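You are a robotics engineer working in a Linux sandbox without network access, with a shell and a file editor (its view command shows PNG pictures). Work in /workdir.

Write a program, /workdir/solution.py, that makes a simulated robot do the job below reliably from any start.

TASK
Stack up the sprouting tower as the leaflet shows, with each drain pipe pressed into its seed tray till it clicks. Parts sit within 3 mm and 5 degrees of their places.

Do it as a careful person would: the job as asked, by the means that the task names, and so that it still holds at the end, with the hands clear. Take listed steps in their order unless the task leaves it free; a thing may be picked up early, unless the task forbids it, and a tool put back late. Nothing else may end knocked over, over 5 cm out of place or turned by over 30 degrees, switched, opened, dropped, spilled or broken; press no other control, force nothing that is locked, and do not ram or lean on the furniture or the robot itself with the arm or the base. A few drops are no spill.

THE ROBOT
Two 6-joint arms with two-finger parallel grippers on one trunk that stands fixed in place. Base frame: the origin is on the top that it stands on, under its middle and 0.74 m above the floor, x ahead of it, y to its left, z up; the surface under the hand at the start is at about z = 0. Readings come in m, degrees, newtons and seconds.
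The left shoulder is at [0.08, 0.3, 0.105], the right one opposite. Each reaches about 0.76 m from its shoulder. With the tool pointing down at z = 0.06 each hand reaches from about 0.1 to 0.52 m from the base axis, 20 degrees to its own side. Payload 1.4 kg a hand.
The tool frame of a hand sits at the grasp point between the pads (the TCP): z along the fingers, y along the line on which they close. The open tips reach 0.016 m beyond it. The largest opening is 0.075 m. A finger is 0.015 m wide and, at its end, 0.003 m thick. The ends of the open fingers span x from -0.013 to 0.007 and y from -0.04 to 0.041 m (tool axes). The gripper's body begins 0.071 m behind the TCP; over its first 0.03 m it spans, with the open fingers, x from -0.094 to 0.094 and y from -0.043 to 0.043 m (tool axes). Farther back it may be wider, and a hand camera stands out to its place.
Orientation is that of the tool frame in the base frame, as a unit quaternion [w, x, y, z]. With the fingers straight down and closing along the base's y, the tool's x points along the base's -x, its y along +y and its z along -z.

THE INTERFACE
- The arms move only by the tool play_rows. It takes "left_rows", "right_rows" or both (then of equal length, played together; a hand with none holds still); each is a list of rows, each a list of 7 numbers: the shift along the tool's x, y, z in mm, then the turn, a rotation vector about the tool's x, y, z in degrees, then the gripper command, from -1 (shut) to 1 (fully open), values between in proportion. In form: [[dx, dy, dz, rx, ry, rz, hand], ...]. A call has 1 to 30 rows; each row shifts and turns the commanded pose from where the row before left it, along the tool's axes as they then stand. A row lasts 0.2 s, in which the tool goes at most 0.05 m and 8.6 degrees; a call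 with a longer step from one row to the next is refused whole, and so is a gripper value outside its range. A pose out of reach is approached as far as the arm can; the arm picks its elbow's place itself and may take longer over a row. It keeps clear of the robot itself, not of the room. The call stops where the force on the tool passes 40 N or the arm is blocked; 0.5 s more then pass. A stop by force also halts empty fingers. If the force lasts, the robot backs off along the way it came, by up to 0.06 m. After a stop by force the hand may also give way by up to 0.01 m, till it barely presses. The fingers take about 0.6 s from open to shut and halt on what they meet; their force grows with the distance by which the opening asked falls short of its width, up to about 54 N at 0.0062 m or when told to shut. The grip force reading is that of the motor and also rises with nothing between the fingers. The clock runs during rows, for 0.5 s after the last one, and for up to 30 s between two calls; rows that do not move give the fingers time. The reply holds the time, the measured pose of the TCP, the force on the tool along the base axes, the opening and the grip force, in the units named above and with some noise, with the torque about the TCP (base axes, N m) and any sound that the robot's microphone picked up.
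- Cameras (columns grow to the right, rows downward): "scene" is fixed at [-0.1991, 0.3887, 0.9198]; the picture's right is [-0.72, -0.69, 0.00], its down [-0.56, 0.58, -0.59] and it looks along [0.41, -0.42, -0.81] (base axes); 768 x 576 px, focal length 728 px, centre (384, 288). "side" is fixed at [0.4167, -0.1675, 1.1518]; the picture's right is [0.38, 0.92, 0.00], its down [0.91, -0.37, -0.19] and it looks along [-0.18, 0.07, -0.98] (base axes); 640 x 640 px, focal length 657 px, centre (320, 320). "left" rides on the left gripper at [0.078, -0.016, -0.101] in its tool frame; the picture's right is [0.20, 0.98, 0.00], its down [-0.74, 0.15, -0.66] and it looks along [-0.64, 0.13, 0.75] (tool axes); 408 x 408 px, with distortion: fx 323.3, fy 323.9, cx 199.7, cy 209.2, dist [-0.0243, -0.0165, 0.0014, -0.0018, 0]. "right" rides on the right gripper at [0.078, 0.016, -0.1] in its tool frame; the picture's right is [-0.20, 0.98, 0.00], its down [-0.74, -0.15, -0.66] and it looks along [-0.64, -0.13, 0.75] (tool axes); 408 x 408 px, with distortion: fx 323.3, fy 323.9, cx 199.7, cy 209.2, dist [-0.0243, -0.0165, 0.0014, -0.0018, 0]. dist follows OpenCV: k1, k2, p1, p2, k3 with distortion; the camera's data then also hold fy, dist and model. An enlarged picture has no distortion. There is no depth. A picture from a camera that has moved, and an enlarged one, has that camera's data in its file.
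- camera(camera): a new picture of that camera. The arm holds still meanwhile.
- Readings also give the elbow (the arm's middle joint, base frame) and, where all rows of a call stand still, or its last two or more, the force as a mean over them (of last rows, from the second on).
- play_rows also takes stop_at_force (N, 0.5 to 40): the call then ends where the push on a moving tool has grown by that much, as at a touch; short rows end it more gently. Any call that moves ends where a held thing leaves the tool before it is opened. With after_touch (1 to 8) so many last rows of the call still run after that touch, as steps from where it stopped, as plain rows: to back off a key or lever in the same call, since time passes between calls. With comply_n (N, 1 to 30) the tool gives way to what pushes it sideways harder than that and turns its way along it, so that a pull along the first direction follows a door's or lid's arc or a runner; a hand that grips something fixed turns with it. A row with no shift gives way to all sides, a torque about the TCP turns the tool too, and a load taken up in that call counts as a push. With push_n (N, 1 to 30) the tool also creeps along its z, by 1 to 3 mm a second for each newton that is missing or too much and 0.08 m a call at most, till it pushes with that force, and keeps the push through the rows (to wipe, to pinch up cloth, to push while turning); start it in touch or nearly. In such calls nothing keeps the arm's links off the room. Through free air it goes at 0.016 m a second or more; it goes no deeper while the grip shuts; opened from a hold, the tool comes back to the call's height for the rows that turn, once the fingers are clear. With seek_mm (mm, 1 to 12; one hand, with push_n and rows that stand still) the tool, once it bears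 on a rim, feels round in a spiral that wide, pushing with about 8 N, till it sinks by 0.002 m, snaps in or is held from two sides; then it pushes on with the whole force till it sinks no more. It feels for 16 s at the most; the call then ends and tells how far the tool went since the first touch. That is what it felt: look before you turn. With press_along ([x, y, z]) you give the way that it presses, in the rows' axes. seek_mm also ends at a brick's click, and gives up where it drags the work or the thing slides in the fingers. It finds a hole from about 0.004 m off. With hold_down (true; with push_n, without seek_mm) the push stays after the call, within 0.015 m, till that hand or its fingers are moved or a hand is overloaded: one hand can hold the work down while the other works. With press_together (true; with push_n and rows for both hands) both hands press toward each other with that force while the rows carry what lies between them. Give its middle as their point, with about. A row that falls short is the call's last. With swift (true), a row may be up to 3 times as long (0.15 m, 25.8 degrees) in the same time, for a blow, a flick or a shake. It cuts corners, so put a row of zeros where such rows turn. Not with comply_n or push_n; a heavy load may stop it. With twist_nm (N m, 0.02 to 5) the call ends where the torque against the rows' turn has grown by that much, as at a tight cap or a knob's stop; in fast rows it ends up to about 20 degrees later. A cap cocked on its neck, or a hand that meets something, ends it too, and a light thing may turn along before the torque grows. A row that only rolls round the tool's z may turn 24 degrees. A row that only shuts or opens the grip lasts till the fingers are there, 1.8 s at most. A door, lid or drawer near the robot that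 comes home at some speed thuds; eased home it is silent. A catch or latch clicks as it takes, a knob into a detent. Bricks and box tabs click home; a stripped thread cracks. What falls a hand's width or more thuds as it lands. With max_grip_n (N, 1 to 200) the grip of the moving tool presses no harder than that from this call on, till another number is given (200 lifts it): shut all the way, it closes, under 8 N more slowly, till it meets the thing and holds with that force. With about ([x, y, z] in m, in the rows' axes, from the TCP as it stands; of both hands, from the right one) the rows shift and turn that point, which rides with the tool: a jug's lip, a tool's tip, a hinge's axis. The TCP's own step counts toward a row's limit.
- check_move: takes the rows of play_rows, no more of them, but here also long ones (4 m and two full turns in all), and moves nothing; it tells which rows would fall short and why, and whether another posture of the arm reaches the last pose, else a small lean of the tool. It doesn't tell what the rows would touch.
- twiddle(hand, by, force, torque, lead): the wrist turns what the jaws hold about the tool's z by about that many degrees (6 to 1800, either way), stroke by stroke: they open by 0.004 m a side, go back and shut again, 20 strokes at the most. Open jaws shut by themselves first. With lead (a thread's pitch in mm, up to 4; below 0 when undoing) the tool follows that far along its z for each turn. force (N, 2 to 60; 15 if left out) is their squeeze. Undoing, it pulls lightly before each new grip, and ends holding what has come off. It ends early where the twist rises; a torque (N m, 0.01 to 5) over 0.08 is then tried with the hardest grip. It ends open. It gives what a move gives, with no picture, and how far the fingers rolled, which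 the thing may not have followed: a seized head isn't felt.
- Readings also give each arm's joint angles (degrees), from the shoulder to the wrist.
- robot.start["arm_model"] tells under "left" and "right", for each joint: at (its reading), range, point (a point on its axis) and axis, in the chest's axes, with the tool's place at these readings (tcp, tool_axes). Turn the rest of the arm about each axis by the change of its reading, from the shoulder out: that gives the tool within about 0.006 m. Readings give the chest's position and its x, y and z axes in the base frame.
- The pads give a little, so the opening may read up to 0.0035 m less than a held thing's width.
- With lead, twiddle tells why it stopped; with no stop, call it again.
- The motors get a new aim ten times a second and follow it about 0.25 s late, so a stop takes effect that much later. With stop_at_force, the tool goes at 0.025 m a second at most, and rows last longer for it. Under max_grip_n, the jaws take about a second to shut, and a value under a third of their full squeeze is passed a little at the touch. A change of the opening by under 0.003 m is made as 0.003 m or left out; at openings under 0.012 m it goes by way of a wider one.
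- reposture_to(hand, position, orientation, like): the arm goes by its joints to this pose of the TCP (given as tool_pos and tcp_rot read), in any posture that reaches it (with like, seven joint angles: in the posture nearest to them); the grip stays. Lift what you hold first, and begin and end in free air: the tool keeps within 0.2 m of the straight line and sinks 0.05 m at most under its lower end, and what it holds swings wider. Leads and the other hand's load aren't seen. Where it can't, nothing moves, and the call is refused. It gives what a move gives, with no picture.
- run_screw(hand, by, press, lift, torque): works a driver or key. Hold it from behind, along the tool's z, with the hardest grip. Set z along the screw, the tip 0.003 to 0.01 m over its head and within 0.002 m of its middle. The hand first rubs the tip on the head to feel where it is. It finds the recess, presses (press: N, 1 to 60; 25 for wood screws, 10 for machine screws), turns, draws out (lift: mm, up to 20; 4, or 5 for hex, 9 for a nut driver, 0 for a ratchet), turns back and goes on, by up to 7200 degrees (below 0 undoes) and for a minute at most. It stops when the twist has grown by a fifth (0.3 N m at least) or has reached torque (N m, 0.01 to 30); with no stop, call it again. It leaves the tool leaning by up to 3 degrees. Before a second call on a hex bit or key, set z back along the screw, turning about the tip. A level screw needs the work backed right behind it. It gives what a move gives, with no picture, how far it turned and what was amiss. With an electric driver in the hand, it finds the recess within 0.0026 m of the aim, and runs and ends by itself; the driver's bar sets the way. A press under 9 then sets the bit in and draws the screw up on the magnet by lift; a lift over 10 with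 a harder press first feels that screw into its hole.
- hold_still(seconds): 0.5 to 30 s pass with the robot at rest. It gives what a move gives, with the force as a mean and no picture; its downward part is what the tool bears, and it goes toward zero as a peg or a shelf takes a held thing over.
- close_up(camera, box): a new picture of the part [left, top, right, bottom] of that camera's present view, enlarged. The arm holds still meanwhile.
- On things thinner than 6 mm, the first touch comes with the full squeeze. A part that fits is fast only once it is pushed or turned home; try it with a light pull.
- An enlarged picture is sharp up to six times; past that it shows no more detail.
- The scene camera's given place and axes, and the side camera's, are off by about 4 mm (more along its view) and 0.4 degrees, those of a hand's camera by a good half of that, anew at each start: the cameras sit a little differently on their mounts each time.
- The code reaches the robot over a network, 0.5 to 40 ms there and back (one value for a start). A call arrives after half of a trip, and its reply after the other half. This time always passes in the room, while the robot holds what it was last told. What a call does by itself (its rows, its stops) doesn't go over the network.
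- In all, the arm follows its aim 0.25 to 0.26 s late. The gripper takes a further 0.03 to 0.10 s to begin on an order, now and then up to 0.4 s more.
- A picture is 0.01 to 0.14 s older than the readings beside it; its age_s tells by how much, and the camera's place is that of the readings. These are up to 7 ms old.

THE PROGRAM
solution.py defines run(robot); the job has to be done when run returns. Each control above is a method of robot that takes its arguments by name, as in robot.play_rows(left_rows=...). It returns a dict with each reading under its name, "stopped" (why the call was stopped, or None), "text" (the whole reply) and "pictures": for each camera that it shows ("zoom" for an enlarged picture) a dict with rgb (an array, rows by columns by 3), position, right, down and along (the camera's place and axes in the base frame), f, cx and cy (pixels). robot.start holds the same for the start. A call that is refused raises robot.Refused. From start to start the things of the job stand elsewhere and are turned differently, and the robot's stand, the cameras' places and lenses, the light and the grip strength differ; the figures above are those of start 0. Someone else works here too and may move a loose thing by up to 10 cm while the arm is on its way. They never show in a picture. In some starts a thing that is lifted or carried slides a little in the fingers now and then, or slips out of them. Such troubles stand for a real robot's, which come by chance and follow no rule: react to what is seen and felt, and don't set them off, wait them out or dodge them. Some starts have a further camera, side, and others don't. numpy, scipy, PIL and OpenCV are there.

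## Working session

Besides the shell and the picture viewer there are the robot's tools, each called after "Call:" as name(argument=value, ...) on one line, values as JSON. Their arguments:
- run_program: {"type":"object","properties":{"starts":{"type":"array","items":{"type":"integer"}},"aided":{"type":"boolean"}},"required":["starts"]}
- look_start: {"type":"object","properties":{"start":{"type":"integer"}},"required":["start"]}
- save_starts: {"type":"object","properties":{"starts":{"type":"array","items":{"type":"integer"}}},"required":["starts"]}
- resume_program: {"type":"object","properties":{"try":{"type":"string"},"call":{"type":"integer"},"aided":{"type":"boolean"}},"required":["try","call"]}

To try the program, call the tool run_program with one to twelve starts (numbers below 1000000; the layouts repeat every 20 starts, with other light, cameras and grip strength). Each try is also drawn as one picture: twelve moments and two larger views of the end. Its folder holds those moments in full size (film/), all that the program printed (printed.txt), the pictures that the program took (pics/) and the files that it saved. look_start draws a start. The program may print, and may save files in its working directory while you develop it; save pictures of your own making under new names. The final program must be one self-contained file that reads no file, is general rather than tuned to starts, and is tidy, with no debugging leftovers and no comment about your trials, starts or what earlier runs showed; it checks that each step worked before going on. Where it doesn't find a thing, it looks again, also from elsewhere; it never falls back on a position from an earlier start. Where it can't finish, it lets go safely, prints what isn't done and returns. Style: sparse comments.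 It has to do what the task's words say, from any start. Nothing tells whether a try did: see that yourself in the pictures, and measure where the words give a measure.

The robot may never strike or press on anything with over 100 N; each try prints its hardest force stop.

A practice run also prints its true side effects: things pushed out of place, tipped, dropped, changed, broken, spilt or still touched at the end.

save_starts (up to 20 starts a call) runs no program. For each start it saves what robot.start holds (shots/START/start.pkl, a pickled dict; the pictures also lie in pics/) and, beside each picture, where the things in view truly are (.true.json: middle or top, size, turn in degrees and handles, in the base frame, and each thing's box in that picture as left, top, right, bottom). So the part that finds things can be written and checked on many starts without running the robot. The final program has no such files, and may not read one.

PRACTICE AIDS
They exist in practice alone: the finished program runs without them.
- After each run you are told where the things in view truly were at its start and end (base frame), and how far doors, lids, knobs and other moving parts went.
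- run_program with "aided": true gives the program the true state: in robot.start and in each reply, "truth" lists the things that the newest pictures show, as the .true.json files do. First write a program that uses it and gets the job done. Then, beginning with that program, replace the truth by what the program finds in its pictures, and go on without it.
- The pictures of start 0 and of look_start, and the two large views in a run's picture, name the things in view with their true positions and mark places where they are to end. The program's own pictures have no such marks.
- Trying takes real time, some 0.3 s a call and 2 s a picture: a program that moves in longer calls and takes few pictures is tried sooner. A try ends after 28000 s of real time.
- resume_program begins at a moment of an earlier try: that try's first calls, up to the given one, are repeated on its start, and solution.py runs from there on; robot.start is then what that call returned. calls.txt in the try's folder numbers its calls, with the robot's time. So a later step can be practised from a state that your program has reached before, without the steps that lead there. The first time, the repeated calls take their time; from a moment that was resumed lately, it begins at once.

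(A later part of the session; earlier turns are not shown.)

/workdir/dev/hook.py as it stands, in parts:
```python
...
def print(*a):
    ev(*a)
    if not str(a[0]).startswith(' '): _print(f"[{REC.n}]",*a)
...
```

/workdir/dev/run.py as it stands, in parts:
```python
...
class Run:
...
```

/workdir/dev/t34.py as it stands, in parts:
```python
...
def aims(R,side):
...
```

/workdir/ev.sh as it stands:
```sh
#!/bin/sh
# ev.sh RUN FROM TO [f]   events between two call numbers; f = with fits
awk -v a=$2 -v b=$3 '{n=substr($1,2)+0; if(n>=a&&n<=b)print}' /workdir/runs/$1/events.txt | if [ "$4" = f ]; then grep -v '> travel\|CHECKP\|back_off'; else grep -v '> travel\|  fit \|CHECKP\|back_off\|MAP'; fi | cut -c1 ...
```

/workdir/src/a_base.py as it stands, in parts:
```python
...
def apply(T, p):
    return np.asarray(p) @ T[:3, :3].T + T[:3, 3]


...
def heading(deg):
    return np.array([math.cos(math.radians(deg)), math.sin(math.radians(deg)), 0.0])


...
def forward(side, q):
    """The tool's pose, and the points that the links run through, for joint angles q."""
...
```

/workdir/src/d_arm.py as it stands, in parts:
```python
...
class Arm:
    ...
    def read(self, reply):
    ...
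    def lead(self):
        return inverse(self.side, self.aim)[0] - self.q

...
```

```bash
cd /workdir && W=130 ./ev.sh 017_start21 40 90 f | grep -v 'survey\|fit sight'; python3 dev/t34.py 017_start21 right 52 66 | cut -c1-150;  W=130 ./ev.sh 017_start24 655 678 f | grep -v 'survey\|fit sight'; W=130 ./ev.sh 017_start24 770 817 f | grep -v 'survey\|fit sight'
```

```text
[42 44s] MAP (tray@[0.444 0.042 0.033]/1,157 tray@[0.254 0.209 0.033]/9,151 tray@[0.501 0.254 0.032]/5,57 lid@[ 0.23  -0.295  0.02
[44 44s] > choose tray
[44 44s] < choose (tray@[0.444 0.042 0.033]/1,157 right hold7) cpu 0.2
[48 65s] > sight right tray@[0.45  0.052 0.033]/1,157
[49 65s]      fit refind tray 0.81 n281 moved [-18.8  -3.8   2.2] 2.5
[49 65s] < sight tray@[0.431 0.048 0.035]/2,-87 cpu 0.4
[50 66s] > close_in right tray@[0.431 0.048 0.035]/2,-87
[52 68s]      fit close_in tray 0.81 n232 d0.27 moved [ 0.  -1.8  1.7] 0.1
[53 68s]      fit close_in tray 0.82 n231 d0.28 moved [ 0.1 -0.1  0. ] 0.0
[64 77s]      fit close_in tray 0.75 n183 d0.30 moved [ 0.3 -1.3 -0.3] 0.2
[75 86s]      fit close_in tray 0.75 n184 d0.31 moved [ 1.6 -1.8  0. ] 0.1
[86 94s]      fit close_in tray 0.77 n190 d0.29 moved [-0.2  0.6  0.5] 0.3
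[86 94s] the fingers did not get round the tray; trying again
[89 96s] > choose tray
[89 96s] < choose (tray@[0.254 0.209 0.033]/9,151 right hold9) cpu 0.2
54 10 dq  0.10  0.00  8.00 -7.80  0.20  0.20 | lead  0.34 -1.85  0.44 -0.77  0.52  0.74 | dp  -1.5   0.1 -35.9 [6.5, 6.3, 0.2]
55  1 dq  0.00  0.00  0.00  0.00  0.00  0.00 | lead  0.34 -1.90  0.44 -0.94  0.52  0.74 | dp  -0.1   0.1   0.0 [4.1, 5.0, -0.7]
56  1 dq  0.00  0.00  0.00  0.00  0.00  0.00 | lead  0.34 -1.90  0.44 -1.10  0.52  0.74 | dp   0.0   0.0   0.1 [2.0, 2.9, -1.3]
57  1 dq  0.00  0.00  0.00 -0.10  0.00  0.00 | lead  0.34 -1.90  0.44 -1.17  0.52  0.74 | dp   0.1   0.1   0.2 [5.8, 5.1, -0.4]
58  1 dq  0.00  0.00  0.00  0.00  0.00  0.00 | lead  0.34 -1.90  0.44 -1.31  0.52  0.74 | dp   0.1   0.2   0.0 [2.9, 2.6, -0.9]
59  1 dq  0.00  0.00  0.00  0.00  0.00  0.00 | lead  0.34 -1.90  0.44 -1.42  0.52  0.74 | dp   0.0   0.0   0.1 [3.0, 2.4, -0.6]
60  1 dq  0.00  0.00  0.00 -0.60  0.00  0.00 | lead  0.34 -1.90  0.44 -0.92  0.52  0.74 | dp   1.8   1.9   0.7 [6.9, 6.8, -0.2]
61  1 dq  0.00 -0.10  0.00  0.10  0.00  0.00 | lead  0.34 -1.80  0.44  0.99  0.52  0.74 | dp  -0.7  -0.4   0.3 [6.8, 5.6, -0.3]
62  1 dq  0.00  0.00  0.00  0.50 -0.10 -0.10 | lead  0.34 -1.90  0.44  0.69 -0.57 -0.66 | dp  -1.3  -1.7  -0.4 [5.5, 5.4, 0.1]
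63  1 dq  0.10  0.00  0.00  0.00 -0.10  0.00 | lead  0.24 -1.90  0.44 -0.93 -0.47 -0.66 | dp   0.1   0.1   0.0 [4.3, 4.7, -0.6]
65  6 dq -0.30  0.00 -0.70  0.50 -0.20  0.30 | lead -0.13 -1.89 -0.54  0.41 -0.60  0.66 | dp   3.0  -1.5   3.4 [1.2, 2.0, -2.2]
66  1 dq -0.10 -0.10  0.00  0.00  0.20  0.00 | lead -0.03 -1.80 -0.54  0.41  0.79  0.66 | dp  -0.3   0.4   0.2 [0.8, 0.1, -2.6]
[656 630s] > choose tray
[656 630s] < choose (tray@[0.482 0.218 0.032]/7,29 left hold11) cpu 0.2
[661 646s] > sight left tray@[0.492 0.214 0.032]/7,29
[662 646s]      fit refind tray 0.76 n199 moved [-0.1  0.  -2.1] 1.3
[662 646s] < sight tray@[0.492 0.214 0.03 ]/6,26 cpu 0.4
[663 647s] > close_in left tray@[0.492 0.214 0.03 ]/6,26
[665 649s]      fit close_in tray 0.75 n208 d0.54 moved [-0.5 -0.2 -0.4] 0.1
[667 650s]      fit close_in tray 0.66 n198 d0.57 moved [-0.  -0.7  0.2] 0.2
[670 654s]      fit close_in tray 0.75 n162 d0.47 moved [-0.2 -0.5 -0.9] 0.9
[671 654s]     TRUE bell@[0.26  0.087 0.021]/0 tray@[0.492 0.215 0.03 ]/7 board@[0.365 0.115 0.008]/0
[672 657s]     TRUE bell@[0.26  0.087 0.022]/0 board@[0.365 0.115 0.009]/0
[673 657s]      fit check_load tray 0.38 n138 d0.83 moved [-0.  -0.3  0.2] 3.2
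[673 657s]      fit check_load tray 0.46 n172 d0.58 moved [ 0.4 -0.5 -2.6] 8.1
[673 657s]      fit check_load tray 0.45 n171 d0.54 moved [ 0.1 -0.1 -0.4] 1.2
[673 657s]      fit check_load tray 0.74 n192 d0.49 moved [ 7.  -0.  -7.8] 12.5
[673 657s]      fit check_load tray 0.75 n192 d0.44 moved [ 0.1  0.  -0. ] 0.0
[673 657s] > set_down left
[673 657s] no free path for the left arm; trying again
[675 657s] > set_down left
[677 674s]     TRUE tray@[ 0.158 -0.079  0.026]/2
[678 676s]     TRUE tray@[ 0.16  -0.088  0.024]/0
[770 768s] > choose pipe
[770 768s] < choose (pipe@[0.218 0.057 0.014]/111,156 left hold17) cpu 0.2
[775 782s] > sight left pipe@[0.225 0.048 0.014]/111,156
[777 782s] < sight pipe@[0.221 0.047 0.012]/113,155 cpu 0.7
[778 784s] > close_in left pipe@[0.221 0.047 0.012]/113,155
[780 786s]      fit close_in pipe 0.80 n248 d0.25 moved [-0.5 -0.9  1.1] 1.1
[782 788s]      fit close_in pipe 0.82 n246 d0.24 moved [-1.  -0.6  0.1] 0.2
[784 791s]     TRUE pipe@[0.222 0.051 0.009]/112
[793 796s]      fit close_in pipe 0.83 n243 d0.22 moved [-1.4 -0.4 -1.5] 1.0
[796 800s]     TRUE pipe@[0.222 0.051 0.009]/111
[804 805s]      fit close_in pipe 0.83 n243 d0.22 moved [-0.3 -0.8  0.5] 0.6
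[805 806s]     TRUE pipe@[0.221 0.051 0.009]/111
[807 808s]     TRUE pipe@[0.221 0.05  0.009]/111
[813 812s]     TRUE bell@[0.26  0.086 0.022]/0
[815 813s]      fit close_in pipe 0.84 n246 d0.22 moved [-0.2 -0.4 -0.2] 0.9
[815 813s] the fingers did not get round the pipe; trying again
```

```bash
cd /workdir && cat > dev/t50.py <<'E'
__name__='x';exec(open('/workdir/dev/t34.py').read())
np.set_printoptions(precision=2,suppress=True,linewidth=170)
def samples(R,side):
    L={e['n']:e for e in R.log};A=aims(R,side);last=None
    for n,(qa,q,T,rows,F) in A.items():
        r=L[n]['r']
        if last is not None and rows>=5 and np.abs(qa-q).max()<6:
            R_=np.array(L[n]['args'][side+'_rows'])
            if np.abs(R_[-2:,:6]).max()<1e-6:
                w=r[side+'_grip_width'];g=R_[-1,6]
                load='none' if g>-0.99 else 'tray' if w<0.005 else 'small' if w<0.018 else 'big'
                _,P=forward(side,q);h=heading(q[0]);com=apply(T,[-0.03,0,-0.1])
                yield load,q-last,qa-q,np.array([0,(com-P[0])@h,(com-P[1])@h,(com-P[3])@h,0,0]),np.array([0,(T[:3,3]-P[0])@h,(T[:3,3]-P[1])@h,(T[:3,3]-P[3])@h,0,0])
        last=q
for d in sorted(glob.glob('/workdir/runs/01[47]*')):
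    if d.endswith('017_start28'): continue
    R=Run(os.path.basename(d))
    for side in ('left','right'):
        S=list(samples(R,side));out=f'{d[-2:]} {side[0]} '
        for j in (1,2,3):
            rows=[(np.sign(dq[j]),1,lev[j]-(0,.3,.22,.04)[j],(load=='tray')*tl[j],lead[j]) for load,dq,lead,lev,tl in S if abs(dq[j])>2]
            X=np.array(rows)
            if len(X)<12: continue
            w=np.ones(len(X))
            for _ in range(5):
                c=np.linalg.lstsq(X[:,:-1]*w[:,None],X[:,-1]*w,rcond=None)[0];r=X[:,-1]-X[:,:-1]@c;w=1/np.sqrt(1+(r/0.3)**2)
            out+=f'| j{j} {c} mad {np.median(np.abs(r)):.2f} '
        print(out)
E
python3 dev/t50.py
```

```text
20 l | j1 [ 1.03  0.   -0.93 -0.57] mad 0.14 | j2 [ 0.87 -0.35  2.2  -0.04] mad 0.16 | j3 [  0.68  -0.13  -5.49 -12.82] mad 0.14 
20 r | j1 [0.72 0.4  3.63 1.7 ] mad 0.23 | j2 [ 1.14 -0.3  -7.36  0.91] mad 0.31 | j3 [ 0.84  0.19 -2.21 -6.52] mad 0.23 
21 l | j1 [ 0.56  0.58  6.01 -3.45] mad 0.12 | j2 [ 1.16 -0.44  5.03  4.47] mad 0.20 | j3 [   0.66   -0.28   -3.59 -227.5 ] mad 0.20 
21 r | j1 [ 0.88  0.01 -0.18 -1.38] mad 0.17 | j2 [ 0.89 -0.17  2.42 -0.34] mad 0.22 | j3 [ 0.79 -0.22 -2.97 -2.  ] mad 0.20 
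24 l | j1 [ 0.88 -0.19 -3.97  2.  ] mad 0.09 | j2 [ 1.07  0.11 -0.16  0.7 ] mad 0.16 | j3 [ 0.99 -0.37  0.01 -6.34] mad 0.14 
24 r | j1 [ 1.04  0.09  2.53 -0.62] mad 0.18 | j2 [ 1.09 -0.26 -2.75 -0.12] mad 0.24 | j3 [ 0.72 -0.17 -4.27 -3.6 ] mad 0.21 
26 l | j1 [ 0.97  0.07 -0.56 -1.97] mad 0.20 | j2 [ 0.87  0.05  1.72 -1.96] mad 0.34 | j3 [ 0.82 -0.29 -4.66 -3.09] mad 0.14 
26 r | j1 [ 0.85  0.05  4.3  -0.05] mad 0.23 | j2 [ 0.94  0.05 -2.92 -0.04] mad 0.31 | j3 [ 0.74 -0.05 -2.09 -4.5 ] mad 0.18 
20 l | j1 [ 0.99 -0.05  1.33 -2.58] mad 0.19 | j2 [ 0.88 -0.53  4.88  2.69] mad 0.18 | j3 [  0.67   0.    -3.96 -17.85] mad 0.18 
20 r | j1 [0.63 0.38 3.69 0.29] mad 0.23 | j2 [ 1.04 -0.32 -2.9   0.3 ] mad 0.16 | j3 [ 0.78  0.05 -2.28 -5.81] mad 0.13 
21 l | j1 [0.64 0.41 3.64 2.7 ] mad 0.08 | j2 [ 1.05 -0.48  1.44 -0.11] mad 0.21 | j3 [  0.69  -0.06  -5.42 -10.5 ] mad 0.17 
21 r | j1 [ 0.97 -0.31 -0.23 -0.5 ] mad 0.25 | j2 [ 0.94 -0.13 -1.87 -0.32] mad 0.14 | j3 [ 0.8   0.21 -0.52 -6.03] mad 0.17 
24 l | j1 [ 0.72 -0.    1.14  3.62] mad 0.10 | j2 [ 0.99  0.22 -0.68 -1.72] mad 0.18 | j3 [ 0.95 -0.25 -0.63 -7.59] mad 0.18 
24 r | j1 [ 1.02 -0.22  0.22 -0.49] mad 0.20 | j2 [ 1.05  0.03  1.51 -0.28] mad 0.16 | j3 [ 0.73 -0.22 -2.36 -4.57] mad 0.20 
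26 l | j1 [ 1.14  0.16 -3.62 -0.92] mad 0.20 | j2 [ 0.97 -0.47  2.25 -1.89] mad 0.13 | j3 [ 0.76  0.13 -4.38 -8.88] mad 0.15 
26 r | j1 [ 0.97 -0.02  2.06 -0.17] mad 0.18 | j2 [ 0.91  0.26 -3.7   0.69] mad 0.24 | j3 [ 0.53 -0.41 -1.19 -7.01] mad 0.19 
29 l | j1 [ 1.31  0.12 -2.53 -0.71] mad 0.10 | j2 [ 0.86 -0.39  9.73 -0.32] mad 0.21 | j3 [ 0.66 -0.49 -3.48 -3.99] mad 0.17 
29 r | j1 [ 0.76  0.07  1.41 -1.83] mad 0.37 | j2 [ 0.93 -0.5   1.37 -0.39] mad 0.24 | j3 [ 0.95  0.25  0.91 -7.31] mad 0.15 
```

```bash
cd /workdir && ls && wc -l src/*.py && cat src/a_base.py src/d_arm.py
```

```text
__pycache__
build.sh
dev
ev.sh
mont.py
pics
runs
shots
show.py
solution.py
src
start0
   137 src/a_base.py
   214 src/b_shapes.py
   251 src/c_fit.py
   216 src/d_arm.py
   175 src/e_find.py
   181 src/f_plan.py
   164 src/g_room.py
   659 src/h_job.py
  1997 total
import functools
import math
import numpy as np
import cv2
from scipy.sparse.csgraph import dijkstra
from scipy.spatial import ConvexHull
from scipy.spatial.distance import cdist
from scipy.spatial.transform import Rotation

UP = np.array([0.0, 0.0, 1.0])


def unit(v):
    v = np.asarray(v, float)
    return v / max(math.sqrt(v @ v), 1e-12)


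def rot(axis, deg):
    return cv2.Rodrigues(unit(axis) * math.radians(deg))[0]


def rotvec(R):
    return np.degrees(Rotation.from_matrix(R).as_rotvec())


def from_rotvec(v):
    return cv2.Rodrigues(np.radians(v))[0]


def pose(R, p):
    T = np.eye(4)
    T[:3, :3], T[:3, 3] = R, p
    return T


def translation(d):
    return pose(np.eye(3), d)


def inv(T):
    return pose(T[:3, :3].T, -T[:3, :3].T @ T[:3, 3])


def apply(T, p):
    return np.asarray(p) @ T[:3, :3].T + T[:3, 3]


def angle(a, b):
    return math.degrees(math.acos(max(-1.0, min(1.0, float(unit(a) @ unit(b))))))


def leeway(size, *more):
    """Errors to allow for, as columns: `size` every way, and more along the given vectors."""
    return np.column_stack([size * np.eye(3), *more])


def gauge(errors):
    """The matrix that measures a vector in units of a leeway."""
    return np.linalg.inv(np.linalg.cholesky(errors @ errors.T))


def heading(deg):
    return np.array([math.cos(math.radians(deg)), math.sin(math.radians(deg)), 0.0])


def bearing(v):
    return math.degrees(math.atan2(v[1], v[0]))


def wrap(deg):
    return (deg + 180.0) % 360.0 - 180.0


def tool_axes(yaw, lean=0.0):
    """Fingers down with the hand facing `yaw`, then swung `lean` degrees that way."""
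    return rot(UP, yaw) @ rot([0, 1, 0], -lean) @ np.diag([-1.0, 1.0, -1.0])


# ---------------------------------------------------------------- kinematics

SHOULDER_R, SHOULDER_Z, UPPER, FORE, FORE_RISE = 0.02, 0.105, 0.264, 0.245, 0.06
WRIST_DROP, WRIST_IN_TOOL = 0.074, np.array([-0.044, 0.0, -0.1663])
Q_LOW = np.array([-148.0, -88.0, 2.0, -88.0, -88.0, -118.0])
Q_HIGH = np.array([148.0, 118.0, 175.0, 88.0, 88.0, 118.0])


def arm_base(side):
    return np.array([0.06, 0.3 if side == "left" else -0.3, 0.0])


def forward(side, q):
    """The tool's pose, and the points that the links run through, for joint angles q."""
    y = [0, 1, 0]
    R = rot(UP, q[0])
    shoulder = arm_base(side) + R @ [SHOULDER_R, 0, SHOULDER_Z]
    R = R @ rot(y, q[1])
    elbow = shoulder + R @ [0, 0, UPPER]
    R = R @ rot(y, q[2] - 90)
    knee = elbow + R @ [0.05, 0, FORE_RISE]
    wrist = elbow + R @ [FORE, 0, FORE_RISE]
    R = R @ rot(y, q[3] - 90)
    hand = wrist + R @ [0, 0, -WRIST_DROP]
    R = R @ rot([1, 0, 0], q[4]) @ rot(UP, q[5]) @ np.diag([-1.0, 1.0, -1.0])
    return pose(R, hand - R @ WRIST_IN_TOOL), np.array([shoulder, elbow, knee, wrist, hand])


def inverse(side, T):
    """Joint angles for a tool pose, and how many degrees are left to the nearest limit."""
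    R = T[:3, :3]
    w = T[:3, 3] + R @ WRIST_IN_TOOL - arm_base(side)
    q0 = math.atan2(w[1], w[0])
    c, s = math.cos(q0), math.sin(q0)
    M = np.array([[c, s, 0], [-s, c, 0], [0, 0, 1]]) @ R * [-1.0, 1.0, -1.0]
    q4 = math.asin(max(-1.0, min(1.0, -M[1, 2])))
    pitch = math.atan2(M[0, 2], M[2, 2])
    q5 = math.atan2(M[1, 0], M[1, 1])
    r = math.hypot(w[0], w[1]) + WRIST_DROP * math.sin(pitch) - SHOULDER_R
    z = w[2] + WRIST_DROP * math.cos(pitch) - SHOULDER_Z
    fore = math.hypot(FORE, FORE_RISE)
    cos_bend = (r * r + z * z - UPPER ** 2 - fore ** 2) / (2 * UPPER * fore)
    bend = math.acos(max(-1.0, min(1.0, cos_bend)))
    q1 = math.atan2(r, z) - math.atan2(fore * math.sin(bend), UPPER + fore * math.cos(bend))
    q2 = bend + math.atan2(FORE_RISE, FORE)
    q = np.degrees([q0, q1, q2, pitch + math.pi - q1 - q2, q4, q5])
    q[3] = wrap(q[3])
    stretch = math.degrees(bend) - 22.0 if cos_bend < 1 else -22.0 - 300 * (cos_bend - 1)
    return q, min(float(np.min(np.minimum(q - Q_LOW, Q_HIGH - q))), stretch)


def jacobian(side, q, point):
    """Shift of a point that rides with the tool (m) and turn of the tool (degrees), per degree of each joint."""
    T, (shoulder, elbow, _, wrist, hand) = forward(side, q)
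    across = heading(q[0] + 90)
    swing = rot(across, q[1] + q[2] + q[3] - 180) @ heading(q[0])
    axes = np.array([UP, across, across, across, swing, -T[:3, 2]])
    levers = point - np.array([arm_base(side), shoulder, elbow, wrist, hand, hand])
    return np.vstack([np.cross(axes, levers).T * math.pi / 180, axes.T])


# ---------------------------------------------------------------- one arm

OPEN = 0.075
STICTION = np.array([0.3, 0.7, 1.0, 0.9, 0.7, 0.8])
JITTER = np.array([0.12, 0.18, 0.18, 0.12, 0.1, 0.1])
LAG = np.array([0.0, 0.0, 0.0, 0.44, 0.44, 0.44])
JOINT_SETS = [[j for j in range(6) if k >> j & 1] for k in range(1, 64)]


class Setback(Exception):
    """A step went wrong in a way that a fresh look and another try may put right."""


def between(A, B, s):
    turn = from_rotvec(rotvec(A[:3, :3].T @ B[:3, :3]) * s)
    return pose(A[:3, :3] @ turn, A[:3, 3] + (B[:3, 3] - A[:3, 3]) * s)


def shifted(T, d):
    return pose(T[:3, :3], T[:3, 3] + d)


def swung(side, T, point, shift):
    """The pose T, shifted, and tipped about a point of the tool by as much as leaves the elbow as it was."""
    q, goal = inverse(side, T)[0], shifted(T, shift)
    pivot, most = apply(goal, point), 300 * np.linalg.norm(shift)

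    def tipped(deg):
        R = rot(heading(q[0] + 90), deg)
        return pose(R, pivot - R @ pivot) @ goal

    a, b = (inverse(side, tipped(deg))[0][2] - q[2] for deg in (0, 1))
    return tipped(np.clip(a / (a - b or 1), -most, most))


def steps_between(A, B, shift, turn):
    return max(np.linalg.norm(B[:3, 3] - A[:3, 3]) / shift, np.linalg.norm(rotvec(A[:3, :3].T @ B[:3, :3])) / turn)


def line(A, B, shift=0.012, turn=3.0):
    n = max(1, math.ceil(steps_between(A, B, shift, turn)))
    return [between(A, B, (i + 1) / n) for i in range(n)]


def camera_pose(picture):
    axes = np.array([picture["right"], picture["down"], picture["along"]], float).T
    return pose(Rotation.from_matrix(axes).as_matrix(), picture["position"])


class Camera:
    """offset is how far things appear in it from where the room's map has them."""

    def __init__(self, robot, name):
        picture = robot.start["pictures"][name]
        self.robot, self.name, self.offset = robot, name, np.zeros(3)
        self.lens = {k: picture[k] for k in ("f", "cx", "cy", "rgb")}
        self.T = camera_pose(picture)

    def look(self, points=None, hiders=()):
        """A picture of the part of the view that shows these points, or of all of it."""
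        view = View(self.lens, self.T)
        low, high = np.zeros(2), view.size
        if points is not None:
            uv = view.project(points)
            half = np.clip(((uv.max(0) - uv.min(0)) / view.size).max() / 2, 1 / 12, 1 / 2) * view.size
            middle = np.clip((uv.max(0) + uv.min(0)) / 2, half, view.size - half)
            low, high = middle - half, middle + half
        reply = self.robot.close_up(camera=self.name, box=[int(round(v)) for v in (*low, *high)])
        return View(reply["pictures"]["zoom"], self.T, hiders)


class Arm:
    """Moves one arm in spite of its joints' friction: each joint is aimed past its goal by what it takes to slip.

    held is the part in the fingers, in the tool's frame; exit is the shift that takes the hand out of a tight place.
    """

    def __init__(self, robot, side):
        self.robot, self.side = robot, side
        self.camera, self.clicked = Camera(robot, side), False
        self.read(robot.start)
        self.aim, self.grip = self.T, 1.0
        self.mount = inv(self.T) @ self.camera.T
        self.slip = np.array([-STICTION, STICTION])
        self.offset, self.tower_offset, self.blind = np.zeros(3), None, 0.005
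        self.hold = self.held = self.exit = None

    def read(self, reply):
        w, x, y, z = reply[self.side + "_tcp_rot"]
        self.T = pose(Rotation.from_quat([x, y, z, w]).as_matrix(), reply[self.side + "_tool_pos"])
        a, s = reply[self.side + "_joint angles"], 1 if self.side == "right" else -1
        self.q = np.array([s * a[0], a[1], a[3], a[4], s * (90 - a[5]), -s * a[6]], float)
        self.opening = reply[self.side + "_grip_width"]
        self.reply = reply
        self.clicked |= any(sound in str(reply.get("heard")) for sound in ("snap", "click"))

    def sync(self):
        """Make the aim known again, by setting it to where the tool is."""
        x, y, z, w = map(float, Rotation.from_matrix(self.T[:3, :3]).as_quat())
        self.aim = self.T
        try:
            self.read(self.robot.reposture_to(hand=self.side, position=self.T[:3, 3].tolist(), orientation=[w, x, y, z]))
        except self.robot.Refused:
            pass

    def play(self, aims, grips=None, **options):
        rows, poses, last = [], [], self.aim
        for i, aim in enumerate(aims):
            for T in line(last, aim, 0.048, 8.3):
                step, last = inv(last) @ T, T
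                rows.append([*map(float, step[:3, 3] * 1e3), *map(float, rotvec(step[:3, :3])),
                             self.grip if grips is None else float(grips[i])])
                poses.append(T)
        self.grip = rows[-1][6]
        size = math.ceil(len(rows) / math.ceil(len(rows) / 30))
        for i in range(0, len(rows), size):
            self.read(self.robot.play_rows(**{self.side + "_rows": rows[i:i + size]}, **options))
            self.aim = poses[i:i + size][-1]
            if self.reply["stopped"]:
                reason = self.reply["stopped"]
                self.sync()
                raise Setback(f"the {self.side} arm stopped: {reason}")

    def lead(self):
        return inverse(self.side, self.aim)[0] - self.q

    def follow(self, path, rest=1):
        """Go through a list of joint angles, one for each row; each joint is on the point of slipping before it moves."""
        path, lead, aims = np.array([self.q, *path]), np.clip(self.lead(), *self.slip), []
        for k, q in enumerate(path):
            ahead = path[k:] - path[max(k - 1, 0)]
            coming = ahead[(np.abs(ahead) > 0.08).argmax(0), range(6)]
            lead = np.where(coming > 0.08, self.slip[1], np.where(coming < -0.08, self.slip[0], lead))
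            lag = LAG * (path[min(k + 1, len(path) - 1)] - q)
            aims.append(forward(self.side, np.clip(q + lead + lag, Q_LOW, Q_HIGH))[0])
        self.play(aims + aims[-1:] * rest)

    def sweep(self, corners):
        path = []
        for a, b in zip(corners, corners[1:]):
            n = int(np.abs((b - a) * [1, 1, 0.9, 0.8, 0.7, 0.6]).max() / 3.5) + 2
            path += [a + (b - a) * (1 - math.cos(math.pi * (k + 1) / n)) / 2 for k in range(n)]
        self.follow(path, 2)

    def glide(self, goal, shift=0.012, free=True):
        before, path = self.q, [inverse(self.side, T)[0] for T in line(self.T, goal, shift, shift * 250)]
        self.follow(path, 2)
        if free and np.abs(path[-1] - self.q).max() < 0.6:
            self.learn(before, 0.4)

    def learn(self, before, least):
        lead = self.lead()
        for j in np.flatnonzero(np.abs(self.q - before) > least):
            way = int(self.q[j] > before[j])
            usual = (2 * way - 1) * STICTION[j]
            self.slip[way, j] = np.clip((self.slip[way, j] + lead[j]) / 2, usual - 0.6, usual + 0.6)

    def nudge(self, e, J):
        """A small step against the error e, by the joints that will do it most surely; J is their effect on it."""
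        before, lead, options = self.q, self.lead(), []
        for js in JOINT_SETS:
            change = np.zeros(6)
            change[js] = np.linalg.solve(J[:, js].T @ J[:, js] + 0.05 * np.eye(len(js)), J[:, js].T @ e)
            way = np.sign(change)
            slack = np.maximum(way * (np.where(way > 0, self.slip[1], self.slip[0]) - lead) - 1.3 * JITTER, 0) * np.abs(way)
            noise = (J ** 2).sum(0) * (JITTER * np.where(slack > 0.1, 1, 0.6)) ** 2
            options.append((((e - J @ change) ** 2).sum() + 0.5 * noise[js].sum() + 0.05 * change @ change, js, way * slack + 0.75 * change))
        lead = np.clip(lead + min(options, key=lambda o: o[0])[2], self.slip[0] - 1.2, self.slip[1] + 1.2)
        self.play([forward(self.side, np.clip(before + lead, Q_LOW, Q_HIGH))[0]])
        self.learn(before, 0.15)

    def error(self, goal, point):
        return np.r_[apply(goal, point) - apply(self.T, point), rotvec(goal[:3, :3] @ self.T[:3, :3].T)]

    def settle(self, goal, point, tolerance, turn, tries=9):
        """Bring a point of the tool to its place at the goal."""
        W = np.eye(6) / turn
        W[:3, :3] = gauge(tolerance)
        for _ in range(tries):
            e = W @ self.error(goal, point)
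            if max(np.linalg.norm(e[:3]), np.linalg.norm(e[3:])) < 1:
                return
            self.nudge(e, W @ jacobian(self.side, self.q, apply(self.T, point)))

    def creep(self, place, way, point, tolerance, turn):
        """Take a point of the tool to a place, along a line that runs that way; False if something holds it up.

        The elbow stays still, for it would set off with a jerk.
        """
        start, shift = self.T, place - apply(self.T, point)
        for left in np.linspace(shift @ way, 0, max(math.ceil(shift @ way / 0.0023), 1) + 1)[1:]:
            goal = swung(self.side, start, point, shift - way * left)
            self.settle(goal, point, tolerance, turn, 4 if left else 6)
            if self.error(goal, point)[:3] @ way > 0.0025:
                return False
        return True

    def relax(self):
        return forward(self.side, self.q + self.slip.mean(0))[0]

    def set_opening(self, opening, **options):
        self.grip = float(np.clip(2 * opening / OPEN - 1, -1, 1))
        self.play([self.aim], **options)

    def look(self, points=None, hiders=()):
        self.camera.T = self.T @ self.mount
        return self.camera.look(points, [*hand_solids(self.T, self.opening, self.blind), *hiders])


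def hull(body, margin):
    """Points round a body, for framing it in a picture."""
    a = np.linspace(0, 2 * np.pi, 12, endpoint=False)
    r, s = body.shape.radius + margin, body.shape
    return apply(body.T, [(r * math.cos(t), r * math.sin(t), z) for t in a for z in (s.low - margin, s.high + margin)])
```

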